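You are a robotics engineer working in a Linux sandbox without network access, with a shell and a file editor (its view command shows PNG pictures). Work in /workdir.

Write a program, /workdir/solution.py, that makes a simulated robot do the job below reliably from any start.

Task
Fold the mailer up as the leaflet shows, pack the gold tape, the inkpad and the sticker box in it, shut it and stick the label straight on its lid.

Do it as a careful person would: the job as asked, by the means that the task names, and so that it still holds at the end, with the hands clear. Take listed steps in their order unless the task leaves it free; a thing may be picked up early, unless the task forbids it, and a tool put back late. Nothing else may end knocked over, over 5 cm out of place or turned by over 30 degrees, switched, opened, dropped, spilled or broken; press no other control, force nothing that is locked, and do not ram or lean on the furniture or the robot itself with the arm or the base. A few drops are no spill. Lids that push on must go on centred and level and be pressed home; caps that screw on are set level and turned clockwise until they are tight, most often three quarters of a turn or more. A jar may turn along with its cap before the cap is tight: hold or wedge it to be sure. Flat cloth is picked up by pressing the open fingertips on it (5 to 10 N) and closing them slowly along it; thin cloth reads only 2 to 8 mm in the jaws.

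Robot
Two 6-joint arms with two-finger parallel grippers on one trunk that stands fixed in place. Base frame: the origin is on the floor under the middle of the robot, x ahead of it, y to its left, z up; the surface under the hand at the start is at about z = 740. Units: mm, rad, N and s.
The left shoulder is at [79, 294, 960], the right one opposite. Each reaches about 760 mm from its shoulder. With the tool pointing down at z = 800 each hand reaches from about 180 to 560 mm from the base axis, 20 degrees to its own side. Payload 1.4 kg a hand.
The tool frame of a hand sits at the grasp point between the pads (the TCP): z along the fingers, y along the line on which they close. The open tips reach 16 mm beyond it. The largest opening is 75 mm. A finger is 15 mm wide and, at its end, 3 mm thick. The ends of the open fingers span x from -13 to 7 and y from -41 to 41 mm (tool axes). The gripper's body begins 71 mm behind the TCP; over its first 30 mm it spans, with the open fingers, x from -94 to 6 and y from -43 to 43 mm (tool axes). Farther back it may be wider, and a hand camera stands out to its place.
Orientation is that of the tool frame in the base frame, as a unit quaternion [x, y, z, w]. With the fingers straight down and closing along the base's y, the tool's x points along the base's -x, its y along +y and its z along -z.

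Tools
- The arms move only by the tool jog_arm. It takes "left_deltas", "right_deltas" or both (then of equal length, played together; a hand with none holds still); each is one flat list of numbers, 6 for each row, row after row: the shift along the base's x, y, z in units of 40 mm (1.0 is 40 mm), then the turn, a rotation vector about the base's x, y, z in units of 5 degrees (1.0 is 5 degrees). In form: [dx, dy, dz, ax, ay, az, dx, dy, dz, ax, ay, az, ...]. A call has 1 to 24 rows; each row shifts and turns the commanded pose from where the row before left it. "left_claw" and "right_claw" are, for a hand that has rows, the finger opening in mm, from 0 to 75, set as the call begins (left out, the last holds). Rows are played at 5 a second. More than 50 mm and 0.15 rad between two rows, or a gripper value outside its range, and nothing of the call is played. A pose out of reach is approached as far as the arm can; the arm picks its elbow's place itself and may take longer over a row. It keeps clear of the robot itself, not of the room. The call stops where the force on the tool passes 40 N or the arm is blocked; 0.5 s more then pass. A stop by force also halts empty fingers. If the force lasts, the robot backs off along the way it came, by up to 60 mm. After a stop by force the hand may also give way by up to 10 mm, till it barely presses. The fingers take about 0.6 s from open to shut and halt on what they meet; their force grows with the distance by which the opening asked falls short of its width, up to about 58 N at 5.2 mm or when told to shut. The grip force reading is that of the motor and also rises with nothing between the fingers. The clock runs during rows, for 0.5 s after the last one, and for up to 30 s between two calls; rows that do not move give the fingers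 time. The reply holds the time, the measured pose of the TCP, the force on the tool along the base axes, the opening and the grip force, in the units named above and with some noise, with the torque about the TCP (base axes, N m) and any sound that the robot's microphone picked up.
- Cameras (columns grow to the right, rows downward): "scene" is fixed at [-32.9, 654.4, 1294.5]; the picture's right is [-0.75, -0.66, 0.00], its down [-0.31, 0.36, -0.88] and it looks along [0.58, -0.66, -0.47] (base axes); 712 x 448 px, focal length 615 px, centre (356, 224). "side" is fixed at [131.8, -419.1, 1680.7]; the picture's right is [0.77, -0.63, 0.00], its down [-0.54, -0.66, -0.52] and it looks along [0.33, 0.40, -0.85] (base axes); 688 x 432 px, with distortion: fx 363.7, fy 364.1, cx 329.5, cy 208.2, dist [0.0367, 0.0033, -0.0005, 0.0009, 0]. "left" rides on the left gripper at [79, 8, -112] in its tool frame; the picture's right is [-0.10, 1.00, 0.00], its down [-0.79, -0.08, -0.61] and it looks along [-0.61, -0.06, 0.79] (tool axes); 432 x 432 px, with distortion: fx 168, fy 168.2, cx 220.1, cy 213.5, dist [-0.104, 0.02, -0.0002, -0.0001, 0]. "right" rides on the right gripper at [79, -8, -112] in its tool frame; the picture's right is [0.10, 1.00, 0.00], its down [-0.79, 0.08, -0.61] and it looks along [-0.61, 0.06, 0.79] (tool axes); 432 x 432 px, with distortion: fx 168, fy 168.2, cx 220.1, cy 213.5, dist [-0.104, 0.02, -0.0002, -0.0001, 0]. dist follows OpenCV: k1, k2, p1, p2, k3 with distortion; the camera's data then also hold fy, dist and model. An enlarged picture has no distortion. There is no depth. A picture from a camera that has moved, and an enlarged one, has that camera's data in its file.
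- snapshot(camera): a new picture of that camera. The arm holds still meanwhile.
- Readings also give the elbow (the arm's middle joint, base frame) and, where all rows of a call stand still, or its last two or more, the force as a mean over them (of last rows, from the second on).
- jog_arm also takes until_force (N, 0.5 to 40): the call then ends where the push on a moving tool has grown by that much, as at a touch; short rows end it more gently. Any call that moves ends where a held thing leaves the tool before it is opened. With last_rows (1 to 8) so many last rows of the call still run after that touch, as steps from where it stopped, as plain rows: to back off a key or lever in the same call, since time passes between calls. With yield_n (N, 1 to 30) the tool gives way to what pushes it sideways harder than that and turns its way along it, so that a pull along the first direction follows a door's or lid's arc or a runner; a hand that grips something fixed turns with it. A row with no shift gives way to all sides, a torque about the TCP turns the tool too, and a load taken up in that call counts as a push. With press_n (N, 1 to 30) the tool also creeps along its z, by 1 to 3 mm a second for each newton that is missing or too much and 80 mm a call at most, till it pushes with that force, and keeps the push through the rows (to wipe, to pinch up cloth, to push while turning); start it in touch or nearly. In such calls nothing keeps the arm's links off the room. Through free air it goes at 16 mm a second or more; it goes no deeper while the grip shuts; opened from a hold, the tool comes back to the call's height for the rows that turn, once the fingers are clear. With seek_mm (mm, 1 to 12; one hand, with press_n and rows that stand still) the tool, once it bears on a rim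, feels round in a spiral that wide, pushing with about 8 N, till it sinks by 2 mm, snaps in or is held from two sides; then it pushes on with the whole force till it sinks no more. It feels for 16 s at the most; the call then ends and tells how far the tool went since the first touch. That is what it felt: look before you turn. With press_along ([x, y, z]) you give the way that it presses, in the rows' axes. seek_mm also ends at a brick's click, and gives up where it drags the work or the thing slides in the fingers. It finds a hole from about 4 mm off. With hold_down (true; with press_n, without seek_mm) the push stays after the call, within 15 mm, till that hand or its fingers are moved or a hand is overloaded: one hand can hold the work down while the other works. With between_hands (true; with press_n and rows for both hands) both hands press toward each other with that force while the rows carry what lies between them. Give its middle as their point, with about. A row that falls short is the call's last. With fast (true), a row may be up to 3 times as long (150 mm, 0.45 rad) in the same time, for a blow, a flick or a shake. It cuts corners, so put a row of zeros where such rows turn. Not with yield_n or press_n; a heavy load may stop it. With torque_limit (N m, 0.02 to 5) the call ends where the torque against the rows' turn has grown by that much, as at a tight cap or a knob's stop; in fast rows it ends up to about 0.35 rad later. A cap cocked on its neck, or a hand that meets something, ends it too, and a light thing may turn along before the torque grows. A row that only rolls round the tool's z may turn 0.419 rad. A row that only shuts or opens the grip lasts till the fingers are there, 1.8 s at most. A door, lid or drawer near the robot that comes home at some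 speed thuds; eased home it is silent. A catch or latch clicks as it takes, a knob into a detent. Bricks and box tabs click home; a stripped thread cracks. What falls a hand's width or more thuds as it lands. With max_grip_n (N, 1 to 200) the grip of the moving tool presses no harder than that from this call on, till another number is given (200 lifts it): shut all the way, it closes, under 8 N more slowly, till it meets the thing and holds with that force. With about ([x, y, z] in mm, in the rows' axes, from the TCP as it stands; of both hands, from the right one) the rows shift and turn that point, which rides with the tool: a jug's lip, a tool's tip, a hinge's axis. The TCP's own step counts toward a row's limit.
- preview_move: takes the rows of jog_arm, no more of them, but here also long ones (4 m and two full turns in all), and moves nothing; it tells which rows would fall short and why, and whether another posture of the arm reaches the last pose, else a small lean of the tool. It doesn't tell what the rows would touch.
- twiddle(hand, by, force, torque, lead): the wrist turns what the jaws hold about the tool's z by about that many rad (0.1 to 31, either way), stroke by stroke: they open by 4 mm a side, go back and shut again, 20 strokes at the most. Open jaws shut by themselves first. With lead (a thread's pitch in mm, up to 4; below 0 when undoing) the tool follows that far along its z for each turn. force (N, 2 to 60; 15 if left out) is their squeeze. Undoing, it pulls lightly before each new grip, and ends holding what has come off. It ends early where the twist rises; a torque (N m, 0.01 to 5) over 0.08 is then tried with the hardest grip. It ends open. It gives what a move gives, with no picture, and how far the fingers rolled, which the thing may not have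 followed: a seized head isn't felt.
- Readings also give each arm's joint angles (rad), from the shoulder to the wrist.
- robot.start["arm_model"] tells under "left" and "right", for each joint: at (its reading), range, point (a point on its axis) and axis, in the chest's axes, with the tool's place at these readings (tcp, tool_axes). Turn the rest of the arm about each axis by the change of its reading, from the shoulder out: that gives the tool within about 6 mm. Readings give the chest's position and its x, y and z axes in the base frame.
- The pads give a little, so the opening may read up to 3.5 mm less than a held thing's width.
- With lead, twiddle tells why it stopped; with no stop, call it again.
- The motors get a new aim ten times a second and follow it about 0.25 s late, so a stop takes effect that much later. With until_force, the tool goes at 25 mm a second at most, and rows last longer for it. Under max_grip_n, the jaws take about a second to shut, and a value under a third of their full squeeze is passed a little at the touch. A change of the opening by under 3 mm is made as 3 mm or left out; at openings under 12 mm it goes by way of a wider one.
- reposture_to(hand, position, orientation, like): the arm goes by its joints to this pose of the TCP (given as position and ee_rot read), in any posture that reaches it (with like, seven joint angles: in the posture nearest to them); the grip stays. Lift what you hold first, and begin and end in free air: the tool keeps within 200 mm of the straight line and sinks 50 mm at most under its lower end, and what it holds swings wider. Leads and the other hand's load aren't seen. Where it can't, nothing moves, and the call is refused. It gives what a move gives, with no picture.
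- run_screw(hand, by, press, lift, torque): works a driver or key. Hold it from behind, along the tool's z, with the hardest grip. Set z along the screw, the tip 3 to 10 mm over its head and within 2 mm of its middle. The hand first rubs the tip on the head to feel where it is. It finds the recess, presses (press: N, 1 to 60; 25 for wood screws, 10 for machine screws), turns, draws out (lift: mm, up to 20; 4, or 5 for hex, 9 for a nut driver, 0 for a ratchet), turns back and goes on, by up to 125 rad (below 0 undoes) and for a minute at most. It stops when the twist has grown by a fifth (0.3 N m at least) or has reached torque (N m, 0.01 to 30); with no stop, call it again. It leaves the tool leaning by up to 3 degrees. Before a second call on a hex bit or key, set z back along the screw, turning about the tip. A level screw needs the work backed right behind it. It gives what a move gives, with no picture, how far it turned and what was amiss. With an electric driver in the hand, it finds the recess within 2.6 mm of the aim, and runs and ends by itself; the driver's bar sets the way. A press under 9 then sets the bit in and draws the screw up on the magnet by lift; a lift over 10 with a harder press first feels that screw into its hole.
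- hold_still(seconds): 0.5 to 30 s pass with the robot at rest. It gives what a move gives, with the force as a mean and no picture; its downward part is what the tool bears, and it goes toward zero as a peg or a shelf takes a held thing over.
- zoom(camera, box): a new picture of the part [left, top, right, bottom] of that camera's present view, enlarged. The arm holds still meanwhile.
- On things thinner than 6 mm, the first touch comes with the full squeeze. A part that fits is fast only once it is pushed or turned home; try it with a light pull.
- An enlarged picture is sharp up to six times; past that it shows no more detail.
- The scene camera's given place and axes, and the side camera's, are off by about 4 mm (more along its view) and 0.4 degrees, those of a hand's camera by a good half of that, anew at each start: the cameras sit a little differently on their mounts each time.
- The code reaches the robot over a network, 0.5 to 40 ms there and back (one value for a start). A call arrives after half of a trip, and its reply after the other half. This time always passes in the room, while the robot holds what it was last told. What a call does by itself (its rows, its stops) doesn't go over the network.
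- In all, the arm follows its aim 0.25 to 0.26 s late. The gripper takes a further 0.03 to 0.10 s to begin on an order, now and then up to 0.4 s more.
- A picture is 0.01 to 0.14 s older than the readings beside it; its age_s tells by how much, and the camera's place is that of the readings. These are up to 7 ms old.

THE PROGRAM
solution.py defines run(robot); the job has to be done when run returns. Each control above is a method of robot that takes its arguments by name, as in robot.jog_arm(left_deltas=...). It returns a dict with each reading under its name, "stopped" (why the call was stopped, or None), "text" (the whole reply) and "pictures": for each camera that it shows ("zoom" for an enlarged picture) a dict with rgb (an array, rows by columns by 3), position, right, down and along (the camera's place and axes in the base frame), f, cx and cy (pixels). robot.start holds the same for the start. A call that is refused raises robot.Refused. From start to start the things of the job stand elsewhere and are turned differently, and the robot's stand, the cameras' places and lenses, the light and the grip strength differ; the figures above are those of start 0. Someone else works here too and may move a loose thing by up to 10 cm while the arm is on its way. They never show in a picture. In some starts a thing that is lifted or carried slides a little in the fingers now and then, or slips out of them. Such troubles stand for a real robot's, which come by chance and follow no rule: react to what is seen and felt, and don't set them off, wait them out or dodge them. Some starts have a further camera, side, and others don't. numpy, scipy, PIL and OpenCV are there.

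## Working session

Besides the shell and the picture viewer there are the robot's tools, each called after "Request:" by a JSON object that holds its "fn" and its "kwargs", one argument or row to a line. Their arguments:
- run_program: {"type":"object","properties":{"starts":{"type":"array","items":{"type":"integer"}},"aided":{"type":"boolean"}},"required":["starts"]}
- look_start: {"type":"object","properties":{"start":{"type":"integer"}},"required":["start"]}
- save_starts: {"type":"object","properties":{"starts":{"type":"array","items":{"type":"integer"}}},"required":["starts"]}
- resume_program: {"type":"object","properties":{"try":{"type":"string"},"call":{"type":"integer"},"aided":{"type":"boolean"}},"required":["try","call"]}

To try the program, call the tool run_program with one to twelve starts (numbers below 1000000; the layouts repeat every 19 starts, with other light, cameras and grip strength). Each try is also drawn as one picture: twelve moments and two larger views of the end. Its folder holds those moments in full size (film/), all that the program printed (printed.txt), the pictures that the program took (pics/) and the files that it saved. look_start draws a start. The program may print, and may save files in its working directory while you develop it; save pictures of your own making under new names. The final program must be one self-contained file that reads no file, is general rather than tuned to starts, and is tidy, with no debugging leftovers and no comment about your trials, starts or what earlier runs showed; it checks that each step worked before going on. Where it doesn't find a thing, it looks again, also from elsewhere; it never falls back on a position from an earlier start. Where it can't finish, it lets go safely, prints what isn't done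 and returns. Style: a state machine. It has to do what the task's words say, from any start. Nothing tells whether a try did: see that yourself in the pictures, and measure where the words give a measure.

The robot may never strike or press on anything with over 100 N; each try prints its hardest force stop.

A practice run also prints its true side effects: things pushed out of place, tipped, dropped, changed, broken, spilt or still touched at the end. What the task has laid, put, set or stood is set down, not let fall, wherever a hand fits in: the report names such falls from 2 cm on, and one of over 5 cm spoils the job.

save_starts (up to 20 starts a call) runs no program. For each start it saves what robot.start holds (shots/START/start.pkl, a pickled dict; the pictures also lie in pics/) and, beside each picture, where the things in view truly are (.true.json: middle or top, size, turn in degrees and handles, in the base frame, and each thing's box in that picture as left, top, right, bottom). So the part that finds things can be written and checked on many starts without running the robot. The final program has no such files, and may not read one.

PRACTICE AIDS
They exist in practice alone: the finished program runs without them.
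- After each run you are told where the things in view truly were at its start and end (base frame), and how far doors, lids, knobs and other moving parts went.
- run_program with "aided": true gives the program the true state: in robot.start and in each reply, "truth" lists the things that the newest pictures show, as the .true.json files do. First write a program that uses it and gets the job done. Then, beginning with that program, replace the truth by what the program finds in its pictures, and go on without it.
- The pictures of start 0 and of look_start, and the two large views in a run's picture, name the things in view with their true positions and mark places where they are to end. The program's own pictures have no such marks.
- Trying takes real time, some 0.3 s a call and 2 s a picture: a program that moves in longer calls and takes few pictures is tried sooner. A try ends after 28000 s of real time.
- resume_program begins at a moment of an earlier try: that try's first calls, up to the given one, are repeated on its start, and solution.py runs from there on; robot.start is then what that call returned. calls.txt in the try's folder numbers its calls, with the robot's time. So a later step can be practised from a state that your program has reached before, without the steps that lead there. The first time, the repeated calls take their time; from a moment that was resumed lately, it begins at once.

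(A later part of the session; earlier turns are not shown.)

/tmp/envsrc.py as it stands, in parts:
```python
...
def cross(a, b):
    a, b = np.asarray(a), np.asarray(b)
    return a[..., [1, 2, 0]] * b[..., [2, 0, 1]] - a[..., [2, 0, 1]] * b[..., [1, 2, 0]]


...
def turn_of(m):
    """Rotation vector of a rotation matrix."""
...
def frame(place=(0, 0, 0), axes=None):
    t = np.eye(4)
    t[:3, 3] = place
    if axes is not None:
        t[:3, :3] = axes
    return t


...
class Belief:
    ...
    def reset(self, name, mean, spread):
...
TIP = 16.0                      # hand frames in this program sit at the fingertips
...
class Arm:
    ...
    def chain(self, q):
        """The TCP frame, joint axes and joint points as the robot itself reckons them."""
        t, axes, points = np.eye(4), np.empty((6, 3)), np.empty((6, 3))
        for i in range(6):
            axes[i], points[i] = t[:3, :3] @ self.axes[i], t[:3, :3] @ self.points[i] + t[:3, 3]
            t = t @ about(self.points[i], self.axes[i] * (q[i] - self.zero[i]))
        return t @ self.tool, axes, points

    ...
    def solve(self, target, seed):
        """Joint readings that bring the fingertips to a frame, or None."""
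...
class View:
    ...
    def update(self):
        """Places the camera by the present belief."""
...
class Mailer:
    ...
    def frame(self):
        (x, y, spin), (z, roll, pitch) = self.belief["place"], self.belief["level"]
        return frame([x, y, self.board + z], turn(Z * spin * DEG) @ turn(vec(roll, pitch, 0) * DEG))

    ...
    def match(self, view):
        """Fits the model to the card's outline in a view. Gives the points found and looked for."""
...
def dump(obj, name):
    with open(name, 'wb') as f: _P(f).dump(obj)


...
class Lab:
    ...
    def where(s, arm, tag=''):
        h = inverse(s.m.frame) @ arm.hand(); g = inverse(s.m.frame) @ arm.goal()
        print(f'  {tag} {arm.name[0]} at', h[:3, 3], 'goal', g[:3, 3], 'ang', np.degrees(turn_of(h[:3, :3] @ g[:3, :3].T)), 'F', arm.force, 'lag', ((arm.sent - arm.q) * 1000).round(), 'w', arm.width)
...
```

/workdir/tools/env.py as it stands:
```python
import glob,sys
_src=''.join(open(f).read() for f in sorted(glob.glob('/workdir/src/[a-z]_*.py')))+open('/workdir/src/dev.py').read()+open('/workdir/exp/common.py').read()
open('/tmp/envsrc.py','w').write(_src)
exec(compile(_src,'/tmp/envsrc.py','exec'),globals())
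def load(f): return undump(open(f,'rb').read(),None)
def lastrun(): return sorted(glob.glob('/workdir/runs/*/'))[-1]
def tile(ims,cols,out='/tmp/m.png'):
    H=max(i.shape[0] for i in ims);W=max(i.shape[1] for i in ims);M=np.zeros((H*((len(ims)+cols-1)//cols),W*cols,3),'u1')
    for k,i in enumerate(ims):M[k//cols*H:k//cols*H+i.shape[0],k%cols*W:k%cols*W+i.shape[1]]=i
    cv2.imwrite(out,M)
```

```bash
cd /workdir; for d in runs/009*; do ls $d/pics | grep -c 000_side.png; done | xargs; cat > exp/an4.py <<'EOF'
import sys;sys.path.insert(0,'/workdir/tools')
from env import *
OUT={}
for d in sorted(glob.glob('runs/009_*')):
    V,m,tr=load(d+'/cal.pkl');b=m.belief
    for v in V:
        if v.tag not in('far','near'):continue
        v.rgb=v.rgb.astype('f4');b.reset('shake',np.zeros(6),[6,6,6,25,25,25]);v.update();n=m.match(v)
        q,way,w=v.postures[v.arm]
        OUT.setdefault((d[9:],v.camera),[]).append(dict(q=q,way=way,cam=v.frame.copy(),n=n,tag=v.tag,sent=v.sent,arm=v.arm,M=m.frame))
dump(OUT,'/tmp/calfits.pkl')
for k,D in OUT.items():
    rows=[]
    for a,c in zip(D[::2],D[1::2]):
        arm=a['arm'];dq=[]
        for x in (a,c):
            t,ax,pt=arm.chain(x['q']);C=t@frame(TIP*Z)@arm.mount;J=np.vstack([cross(ax,C[:3,3]-pt).T,ax.T])
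            dq.append(np.linalg.solve(J,np.r_[x['cam'][:3,3]-C[:3,3],turn_of(x['cam'][:3,:3]@C[:3,:3].T)])*1000)
        dw=c['way']-a['way'];rows.append(np.where(dw!=0,-(dq[1]-dq[0])/(dw+1e-9),np.nan))
    rows=np.array(rows);lag=np.array([abs(x['sent']-x['q']) for x in D])
    print(k,min(x['n'][0]/x['n'][1] for x in D).__round__(2),'play',np.nanmedian(rows,0),'j1',rows[:,0],'drag',np.median(lag,0)*1000)
EOF
python3 exp/an4.py 2>&1 | grep -v Warn
```

```text
1 1 1 1 1 1 1 1
  print(k,min(x['n'][0]/x['n'][1] for x in D).__round__(2),'play',np.nanmedian(rows,0),'j1',rows[:,0],'drag',np.median(lag,0)*1000)
('start11', 'left') 0.95 play [ 1.7  0.6  0.7  2.2 -0.8  0.7] j1 [-1.5  0.4  0.9  1.9  1.7  2.5  1.6  2.8] drag [ 6.  14.5 20.3 14.6 12.7 12. ]
('start11', 'right') 0.94 play [3.6 1.3 1.5 1.3 1.7 1.7] j1 [3.6 4.6 4.5 2.4 3.3 4.5 3.7 3.6] drag [ 7.  19.4 16.8 11.9 18.6 12.5]
('start15', 'left') 0.94 play [ 3.3  2.1 -1.5 -0.2  1.3  0.9] j1 [ 5.5  5.   5.3  3.3  nan  1.4 -0.9  3.1] drag [ 4.4 14.7 17.3 10.5 17.9  8.4]
('start15', 'right') 0.91 play [ 1.5  1.7  0.7 -0.6  0.1 -0.2] j1 [0.4 1.8 2.3 0.7 nan 1.5 2.5 1.1] drag [ 5.4 17.3 15.3 14.8 13.4 13.2]
('start22', 'left') 0.95 play [ 4.4  1.8 -2.3  0.5  0.3 -0.4] j1 [5.3 5.8 5.1 3.  3.9 4.8 3.4 3.9] drag [ 6.4 24.  16.8 14.1 17.3 15. ]
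('start22', 'right') 0.92 play [ 2.2  0.8  0.6  1.7  1.1 -0.7] j1 [ 2.1  3.2  1.3  2.2  3.2  3.4  1.7 -1.3] drag [ 8.1 20.2 15.3 13.4 15.2 10.1]
('start26', 'left') 0.95 play [1.2 4.6 8.8 3.1 1.5 2.1] j1 [1.2 1.9 2.1 0.9 2.9 0.4 1.2 0.7] drag [ 4.8 22.4 16.  17.9 16.  15.8]
('start26', 'right') 0.94 play [2.4 1.  0.6 2.3 1.4 1.2] j1 [2.7 2.1 3.9 2.1 2.8 1.8 2.2 3.3] drag [ 5.8 17.3 12.3 13.1 14.4 14.3]
('start3', 'left') 0.93 play [ 4.7  0.9 -2.   2.1  2.4  1.9] j1 [4.6 3.6 4.8 5.2 4.9 4.2 5.5 4.6] drag [ 7.  22.1 16.1 12.  16.5 14.8]
('start3', 'right') 0.95 play [2.7 1.3 1.3 2.  0.8 0.8] j1 [2.5 4.  1.9 1.3 1.6 3.9 3.  4. ] drag [ 9.2 24.7 15.7 16.2 14.2 12.1]
('start30', 'left') 0.93 play [2.  1.1 0.5 1.4 2.4 1.3] j1 [3.8 1.6 0.2 2.8 1.  1.8 2.2 2.2] drag [ 5.2 17.  16.4 14.7 13.3 11.3]
('start30', 'right') 0.93 play [3.4 1.3 0.8 1.8 0.7 1.4] j1 [2.7 3.9 4.4 3.2 3.5 3.4 3.4 3.3] drag [ 8.1 19.  21.  11.4 16.5 10.3]
('start31', 'left') 0.12 play [ nan -0.3  nan 11.2  nan  nan] j1 [nan nan nan nan nan nan nan nan] drag [151.   51.9  56.9  73.3  90.2 196.2]
('start31', 'right') 0.91 play [3.7 0.1 nan nan nan nan] j1 [nan nan nan nan nan 3.7 nan nan] drag [ 25.5 118.2  78.8  67.3 186.2  58.4]
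('start6', 'left') 0.93 play [2.8 2.  0.8 0.9 1.1 1.5] j1 [3.6 3.3 2.7 2.4 2.8 2.9 2.5 2.3] drag [ 7.7 20.3 16.6 13.6 16.8 12.6]
('start6', 'right') 0.93 play [ 4.6  0.7  1.   0.1  3.2 -0.2] j1 [4.8 4.5 5.6 4.7 3.6 4.3 3.3 5.4] drag [ 6.8 20.1 11.6 15.8 16.3 13.5]
```

```bash
cd /workdir && ls -la src exp tools runs && cat src/a_base.py
```

```text
exp:
total 56
drwxr-xr-x 2 agent agent 4096 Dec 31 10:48 .
drwxr-xr-x 9 agent agent 4096 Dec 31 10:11 ..
-rw-r--r-- 1 agent agent  949 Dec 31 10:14 an1.py
-rw-r--r-- 1 agent agent 1191 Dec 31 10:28 an2.py
-rw-r--r-- 1 agent agent 2000 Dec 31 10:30 an3.py
-rw-r--r-- 1 agent agent 1160 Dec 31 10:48 an4.py
-rw-r--r-- 1 agent agent 1420 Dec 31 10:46 cal.py
-rw-r--r-- 1 agent agent 3374 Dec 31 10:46 common.py
-rw-r--r-- 1 agent agent  897 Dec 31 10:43 e1.py
-rw-r--r-- 1 agent agent 1074 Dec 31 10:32 fing.py
-rw-r--r-- 1 agent agent 1300 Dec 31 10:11 kin.py
-rw-r--r-- 1 agent agent 1348 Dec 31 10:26 rect.py
-rw-r--r-- 1 agent agent 4220 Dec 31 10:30 vis0.py

runs:
total 68
drwxr-xr-x 17 agent agent 4096 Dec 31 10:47 .
drwxr-xr-x  9 agent agent 4096 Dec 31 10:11 ..
drwxr-xr-x  4 agent agent 4096 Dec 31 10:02 002_start0
drwxr-xr-x  4 agent agent 4096 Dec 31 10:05 003_start14
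drwxr-xr-x  4 agent agent 4096 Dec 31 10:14 004_start14
drwxr-xr-x  4 agent agent 4096 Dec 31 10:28 005_start14
drwxr-xr-x  4 agent agent 4096 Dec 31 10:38 006_start3
drwxr-xr-x  4 agent agent 4096 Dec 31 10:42 007_start3
drwxr-xr-x  4 agent agent 4096 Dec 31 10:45 008_start3
drwxr-xr-x  4 agent agent 4096 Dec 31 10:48 009_start11
drwxr-xr-x  4 agent agent 4096 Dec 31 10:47 009_start15
drwxr-xr-x  4 agent agent 4096 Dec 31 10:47 009_start22
drwxr-xr-x  4 agent agent 4096 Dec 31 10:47 009_start26
drwxr-xr-x  4 agent agent 4096 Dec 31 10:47 009_start3
drwxr-xr-x  4 agent agent 4096 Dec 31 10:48 009_start30
drwxr-xr-x  4 agent agent 4096 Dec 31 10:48 009_start31
drwxr-xr-x  4 agent agent 4096 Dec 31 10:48 009_start6

src:
total 52
drwxr-xr-x 2 agent agent  4096 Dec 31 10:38 .
drwxr-xr-x 9 agent agent  4096 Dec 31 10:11 ..
-rw-r--r-- 1 agent agent  3758 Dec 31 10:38 a_base.py
-rw-r--r-- 1 agent agent 12976 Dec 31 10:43 b_arm.py
-rw-r--r-- 1 agent agent  4518 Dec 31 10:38 c_card.py
-rw-r--r-- 1 agent agent 11841 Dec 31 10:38 d_sight.py
-rw-r--r-- 1 agent agent  2579 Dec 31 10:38 dev.py

tools:
total 40
drwxr-xr-x 2 agent agent 4096 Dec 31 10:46 .
drwxr-xr-x 9 agent agent 4096 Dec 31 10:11 ..
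-rwxr-xr-x 1 agent agent  521 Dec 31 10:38 build.py
-rwxr-xr-x 1 agent agent 1083 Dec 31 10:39 dry.py
-rw-r--r-- 1 agent agent  659 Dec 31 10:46 env.py
-rw-r--r-- 1 agent agent 1249 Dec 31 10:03 geo.py
-rwxr-xr-x 1 agent agent  152 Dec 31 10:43 last.sh
-rw-r--r-- 1 agent agent  740 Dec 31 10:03 lay.py
-rwxr-xr-x 1 agent agent  767 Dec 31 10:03 mont.py
-rwxr-xr-x 1 agent agent  297 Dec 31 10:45 pics.sh
import cv2
import numpy as np
from scipy.spatial import ConvexHull
from scipy.spatial.transform import Rotation

X, Y, Z = np.eye(3)
DEG = np.pi / 180


class Trouble(Exception):
    """A step did not work out."""


# ---------------------------------------------------------------- geometry

def vec(*values):
    return np.array(values, float)


def unit(v):
    v = np.asarray(v, float)
    return v / (np.linalg.norm(v, axis=-1, keepdims=True) + 1e-12)


def cross(a, b):
    a, b = np.asarray(a), np.asarray(b)
    return a[..., [1, 2, 0]] * b[..., [2, 0, 1]] - a[..., [2, 0, 1]] * b[..., [1, 2, 0]]


def turn(v):
    """Rotation matrix of a rotation vector."""
    angle = np.sqrt(v[0] ** 2 + v[1] ** 2 + v[2] ** 2)
    if angle < 1e-12:
        return np.eye(3)
    x, y, z = v[0] / angle, v[1] / angle, v[2] / angle
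    k = np.array([[0, -z, y], [z, 0, -x], [-y, x, 0]])
    return np.eye(3) + np.sin(angle) * k + (1 - np.cos(angle)) * (k @ k)


def turn_of(m):
    """Rotation vector of a rotation matrix."""
    v = vec(m[2, 1] - m[1, 2], m[0, 2] - m[2, 0], m[1, 0] - m[0, 1]) / 2
    sine, cosine = np.linalg.norm(v), (m[0, 0] + m[1, 1] + m[2, 2] - 1) / 2
    if cosine < -0.9:
        return Rotation.from_matrix(m[:3, :3]).as_rotvec()
    return v * (np.arctan2(sine, cosine) / sine if sine > 1e-9 else 1.0)


def frame(place=(0, 0, 0), axes=None):
    t = np.eye(4)
    t[:3, 3] = place
    if axes is not None:
        t[:3, :3] = axes
    return t


def inverse(t):
    return frame(-t[:3, :3].T @ t[:3, 3], t[:3, :3].T)


def carry(t, points):
    return np.asarray(points, float) @ t[:3, :3].T + t[:3, 3]


def about(point, v):
    """The motion that turns by the rotation vector v round a point."""
    m = turn(v)
    return frame(point - m @ point, m)


def nudge(six):
    """A small motion given as a shift in mm and a turn in mrad."""
    return frame(six[:3], turn(six[3:] / 1000))


def shifted(t, by):
    return frame(t[:3, 3] + by, t[:3, :3])


def blend(a, b, share):
    spin = turn_of(b[:3, :3] @ a[:3, :3].T)
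    return frame(a[:3, 3] + share * (b[:3, 3] - a[:3, 3]), turn(share * spin) @ a[:3, :3])


def gap(a, b):
    """Distance and angle between two frames."""
    return np.linalg.norm(b[:3, 3] - a[:3, 3]), np.linalg.norm(turn_of(b[:3, :3] @ a[:3, :3].T))


def wrapped(angle, period=2 * np.pi):
    return (angle + period / 2) % period - period / 2


def heading(t):
    return np.arctan2(t[1, 0], t[0, 0])


def twist_columns(t, at):
    """How a point and the axes with it move per mm and mrad of a nudge of frame t."""
    axes = t[:3, :3]
    out = np.zeros((6, 6))
    out[:3, :3] = axes
    out[:3, 3:] = cross(axes.T, at - t[:3, 3]).T / 1000
    out[3:, 3:] = axes / 1000
    return out


class Belief:
    """One Gaussian estimate of all that the pictures calibrate, kept in named blocks."""

    def __init__(self):
        self.mean, self.cov, self.blocks = np.zeros(0), np.zeros((0, 0)), {}

    def __getitem__(self, name):
        return self.mean[self.blocks[name]]

    def reset(self, name, mean, spread):
        mean = np.atleast_1d(np.array(mean, float))
        if name not in self.blocks:
            self.blocks[name] = slice(len(self.mean), len(self.mean) + len(mean))
            self.mean = np.pad(self.mean, (0, len(mean)))
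            self.cov = np.pad(self.cov, (0, len(mean)))
        block = self.blocks[name]
        self.mean[block] = mean
        self.cov[block, :] = self.cov[:, block] = 0
        self.loosen(name, spread)

    def loosen(self, name, spread):
        block = self.blocks[name]
        self.cov[block, block] += np.diag(np.ones(block.stop - block.start) * np.square(spread))

    def spread(self, name):
        return np.sqrt(np.diag(self.cov)[self.blocks[name]])
```

```bash
cd /workdir && cat src/b_arm.py
```

```text
# ---------------------------------------------------------------- the robot

TIP = 16.0                      # hand frames in this program sit at the fingertips
JOINTS = [0, 1, 3, 4, 5, 6]
MID_POSTURE = vec(0.6, 0.7, 1.3, 0.8, 1.57, 0.4)
STIFFNESS = vec(80, 80, 80, 10, 10, 10)         # N m per rad
DOWN = np.diag([-1.0, 1.0, -1.0])


def hull(*levels):
    """Planes and corners of a convex solid made of rectangles (z, x0, x1, y0, y1)."""
    corners = vec(*[(x, y, z) for z, x0, x1, y0, y1 in levels for x in (x0, x1) for y in (y0, y1)])
    return np.unique(ConvexHull(corners).equations.round(6), axis=0), corners


FINGER = [hull((0, -6.5, 6, 0, 2.2), (-28, -33, 6.5, 0, 7.5)),
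          hull((-28, -33, 6.5, 0, 7.5), (-54, -60, 6.5, 0, 18)),
          hull((-54, -60, 6.5, 0, 18), (-71, -94, 6.5, 0, 24), (-87, -94, 6.5, 0, 24))]
BODY = [hull((-85, -94, 6, -43, 43), (-112, -94, 6, -43, 43)),
        hull((-112, -96, -12, -33, 33), (-215, -78, -12, -33, 33)),
        hull((-112, 64, 110, -26, 26), (-160, 64, 110, -26, 26)),
        hull((-128, -12, 70, -14, 14), (-148, -12, 70, -14, 14))]


class Arm:
    """Kinematics of one arm, its errors as calibrated so far, and what it was last told."""

    def __init__(self, name, start, belief):
        model = start["arm_model"][name]
        chest = frame(start["chest position"], Rotation.from_matrix(np.transpose(start["chest axes"])).as_matrix())
        self.name, self.side, self.belief = name, (1 if name == "left" else -1), belief
        self.zero = vec(*model["at"])[JOINTS]
        self.limits = vec(*model["range"])[JOINTS]
        self.points = carry(chest, vec(*model["point"])[JOINTS])
        self.axes = unit(vec(*model["axis"])[JOINTS]) @ chest[:3, :3].T
        self.tool = chest @ frame(model["tcp"], Rotation.from_matrix(np.transpose(model["tool_axes"])).as_matrix())
        self.mount = frame(-TIP * Z) @ inverse(self.tool) @ camera_frame(start["pictures"][name])
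        self.q, self.aim, self.sent = self.zero.copy(), self.zero.copy(), self.zero.copy()
        self.way = np.zeros(6)                                  # how each joint last turned
        self.drag = np.tile(vec(8, 20, 16, 11, 13, 12) / 1000, (2, 1))  # lag by friction, down and up
        self.lean = np.zeros(6)                                 # which way each command leads
        self.push, self.force = np.zeros(3), np.zeros(3)
        self.claw = self.width = start[name + "_grip_width"]
        belief.reset(name + " zero", np.zeros(6), [12, 12, 12, 35, 35, 35])
        belief.reset(name + " gain", np.zeros(6), 8)
        belief.reset(name + " sag", [0, 1, 1, 3, 0, 0], [0.01, 1, 1.5, 6, 6, 0.01])
        belief.reset(name + " play", [3, 1.3, 0.6, 0.6, 1.5, 1], 1)
        belief.reset(name + " foot", np.zeros(6), [5, 5, 5, 10, 12, 10])
        belief.reset(name + " lens", np.zeros(6), [1.5, 1.5, 1.5, 4, 4, 4])

    def chain(self, q):
        """The TCP frame, joint axes and joint points as the robot itself reckons them."""
        t, axes, points = np.eye(4), np.empty((6, 3)), np.empty((6, 3))
        for i in range(6):
            axes[i], points[i] = t[:3, :3] @ self.axes[i], t[:3, :3] @ self.points[i] + t[:3, 3]
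            t = t @ about(self.points[i], self.axes[i] * (q[i] - self.zero[i]))
        return t @ self.tool, axes, points

    def load(self, q):
        """Rough torque of the arm's own weight on each joint."""
        t, axes, points = self.chain(q)
        centres = vec(points[0], points[1:3].mean(0), points[2:4].mean(0), points[3], points[5],
                      carry(t, [-35, 0, -90]))
        weights = vec(0, 15, 10, 4.5, 4, 7)[:, None]
        moments = np.cumsum((centres * weights)[::-1], 0)[::-1] - points * np.cumsum(weights[::-1], 0)[::-1]
        return (cross(moments, -Z) * axes).sum(1) / 1000

    def error(self, q, way):
        b, n = self.belief, self.name
        return (b[n + " zero"] + b[n + " gain"] * (q - MID_POSTURE) + b[n + " sag"] * self.load(q)
                - b[n + " play"] * way) / 1000

    def linkage(self, angles):
        """Fingertip frame, axes and points for the angles that the links truly have."""
        foot = frame(self.points[0]) @ nudge(self.belief[self.name + " foot"]) @ frame(-self.points[0])
        t, axes, points = self.chain(angles)
        return foot @ t @ frame(TIP * Z), axes @ foot[:3, :3].T, carry(foot, points)

    def hand(self):
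        """Where the fingertips truly are."""
        return self.linkage(self.q + self.error(self.q, self.way))[0]

    def goal(self):
        """Where the fingertips were last told to be."""
        return self.linkage(self.aim + self.error(self.aim, 0))[0]

    def solve(self, target, seed):
        """Joint readings that bring the fingertips to a frame, or None."""
        angles = seed + self.error(seed, 0)
        for _ in range(30):
            t, axes, points = self.linkage(angles)
            miss = np.r_[target[:3, 3] - t[:3, 3], 200 * turn_of(target[:3, :3] @ t[:3, :3].T)]
            if abs(miss).max() < 0.03:
                q = angles - self.error(angles - self.error(angles, 0), 0)
                return q if self.room(q) > 0.04 else None
            j = np.vstack([cross(axes, t[:3, 3] - points).T, 200 * axes.T])
            step = np.linalg.solve(j.T @ j + 4 * np.eye(6), j.T @ miss)
            angles = angles + step * min(1, 0.5 / abs(step).max())
            angles = np.clip(angles, self.limits[:, 0] - 0.1, self.limits[:, 1] + 0.1)
            angles[2] = max(angles[2], 0.3)
        return None

    def room(self, q):
        """How far the nearest joint is from its end."""
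        return min((q - self.limits[:, 0]).min(), (self.limits[:, 1] - q).min(), q[2] - 0.3)

    def solids(self, t, width):
        """The hand's convex parts at frame t, each as (frame, planes, corners)."""
        parts = [(t, *solid) for solid in BODY]
        for side in (1, -1):
            finger = t @ frame(side * width / 2 * Y, np.diag([1.0, side, 1.0]))
            parts += [(finger, *solid) for solid in FINGER]
        return parts

    def read(self, reply):
        q = vec(*reply[self.name + "_joint angles"])[JOINTS]
        moved = abs(q - self.q) > 0.003
        pushed = abs(self.sent - q) > 0.4 * self.drag.mean(0)
        self.way = np.where(moved, np.sign(np.where(pushed, self.sent - q, q - self.q)), self.way)
        self.q, self.width = q, reply[self.name + "_grip_width"]
        self.force = vec(*reply.get(self.name + "_mean force", reply[self.name + "_wrist_force"]))

    def lead(self, way):
        """The extra command that overcomes each joint's friction."""
        return np.where(way > 0, self.drag[1], self.drag[0]) * way

    def strain(self, q, push):
        """The extra command that makes the fingertips push with a force."""
        if not push.any():
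            return np.zeros(6)
        t, axes, points = self.chain(q)
        return cross(axes, carry(t, TIP * Z) - points) @ push / 1000 / STIFFNESS


def camera_frame(picture):
    axes = np.transpose([picture["right"], picture["down"], picture["along"]])
    return frame(picture["position"], Rotation.from_matrix(axes).as_matrix())


class Rig:
    """Moves the fingertips of one or both arms along paths given in the true base frame."""

    def __init__(self, robot, belief):
        self.robot, self.belief = robot, belief
        self.left, self.right = (Arm(name, robot.start, belief) for name in ("left", "right"))
        self.arms = (self.left, self.right)

    def other(self, arm):
        return self.right if arm is self.left else self.left

    def send(self, orders, claws=None, **options):
        """Plays rows of joint commands, given per arm."""
        claws = claws or {}
        count = max(len(rows) for rows in orders.values())
        tracks = {arm: [arm.sent] + list(rows) + [rows[-1]] * (count - len(rows)) for arm, rows in orders.items()}
        steps = {arm: [] for arm in tracks}
        for k in range(count):
            gaps = [gap(arm.chain(t[k])[0], arm.chain(t[k + 1])[0]) for arm, t in tracks.items()]
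            pieces = int(max(max(d / 47, a / 0.142) for d, a in gaps)) + 1
            for arm, t in tracks.items():
                steps[arm] += [t[k] + (t[k + 1] - t[k]) * (i + 1) / pieces for i in range(pieces)]
        total = len(next(iter(steps.values())))
        for first in range(0, total, 24):
            call = dict(options)
            for arm, rows in steps.items():
                deltas, before = [], arm.chain(arm.sent)[0]
                for q in rows[first:first + 24]:
                    after = arm.chain(q)[0]
                    deltas += list((after[:3, 3] - before[:3, 3]) / 40)
                    deltas += list(turn_of(after[:3, :3] @ before[:3, :3].T) / (5 * DEG))
                    before, arm.sent = after, q
                call[arm.name + "_deltas"] = [float(d) for d in deltas]
                if arm in claws and first == 0:
                    call[arm.name + "_claw"] = arm.claw = float(claws[arm])
            reply = self.robot.jog_arm(**call)
            for arm in self.arms:
                arm.read(reply)
            if reply["stopped"]:
                raise Trouble("a move was stopped: %s" % reply["stopped"])

    def trace(self, paths, speed):
        """Joint readings, row by row, along straight lines through each arm's frames."""
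        rows = {arm: [arm.aim] for arm in paths}
        before = {arm: arm.goal() for arm in paths}
        for k in range(max(len(path) for path in paths.values())):
            after = {arm: path[min(k, len(path) - 1)] for arm, path in paths.items()}
            gaps = [gap(before[arm], after[arm]) for arm in paths]
            count = int(max(max(d / (speed / 5), a / min(0.13, speed / 600)) for d, a in gaps) + 0.99) or 1
            for arm in paths:
                for i in range(count):
                    q = arm.solve(blend(before[arm], after[arm], (i + 1) / count), rows[arm][-1])
                    if q is None:
                        raise Trouble("the %s hand cannot reach %s" % (arm.name, after[arm][:3, 3].round()))
                    rows[arm].append(q)
            before = after
        return rows

    def play(self, rows, claws=None, rest=0, pushes=None, **options):
        """Runs joint rows with the lead that friction and play call for, easing into the given pushes."""
        orders = {}
        for arm, qs in rows.items():
            orders[arm], push = [], np.asarray((pushes or {}).get(arm, arm.push), float)
            for k in range(1, len(qs)):
                arm.lean = np.clip(arm.lean + (qs[k] - qs[k - 1]) / 0.0005, -1, 1)
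                slack = arm.lean * self.belief[arm.name + " play"] / 1000
                strain = arm.strain(qs[k], arm.push + (push - arm.push) * k / (len(qs) - 1))
                orders[arm].append(qs[k] + arm.lead(arm.lean) + slack + strain)
            orders[arm] += orders[arm][-1:] * rest
            arm.aim, arm.push = qs[-1], push
        self.send(orders, claws, **options)

    def move(self, arm, *path, speed=120, claw=None, rest=0, push=None, **options):
        self.play(self.trace({arm: path}, speed), None if claw is None else {arm: claw}, rest,
                  None if push is None else {arm: push}, **options)

    def move_both(self, paths, speed=120, claws=None, rest=0, pushes=None):
        self.play(self.trace(paths, speed), claws, rest, pushes)

    def press(self, arm, push, rows=3, rest=0):
        """Changes the push of fingertips that already touch something."""
        arm.lean = np.zeros(6)
        self.play({arm: [arm.aim] * (rows + 1)}, None, rest, {arm: push})

    def grip(self, arm, width, rows=3, **options):
        self.send({arm: [arm.sent] * rows}, {arm: width}, **options)

    def learn_drag(self, arm):
        """After a move through free air, notes how far each joint has stayed behind."""
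        lag = arm.sent - arm.q
        for j in np.flatnonzero(abs(arm.lean) == 1):
            up = int(arm.lean[j] > 0)
            seen = np.clip(lag[j] if up else -lag[j], 0.6 * arm.drag[up, j], 1.8 * arm.drag[up, j])
            arm.drag[up, j] += 0.2 * (seen - arm.drag[up, j])

    def settle(self, *arms, within=0.8, tries=4):
        """In free air, creeps on till the fingertips are where they were told to be."""
        for _ in range(tries):
            orders = {}
            for arm in arms:
                distance, angle = gap(arm.hand(), arm.goal())
                if distance < within and angle < 0.02:
                    continue
                miss = arm.aim - arm.q + arm.way * self.belief[arm.name + " play"] / 1000
                way = np.sign(miss)
                onward = way * (arm.sent - arm.q) > 0.5 * arm.drag.mean(0)
                order = np.where(onward, arm.sent + miss, arm.q + miss + 0.85 * arm.lead(way))
                orders[arm] = [np.where(abs(miss) > 0.0008, order, arm.sent)] * 2
            if not orders:
                return
            self.send(orders)
```

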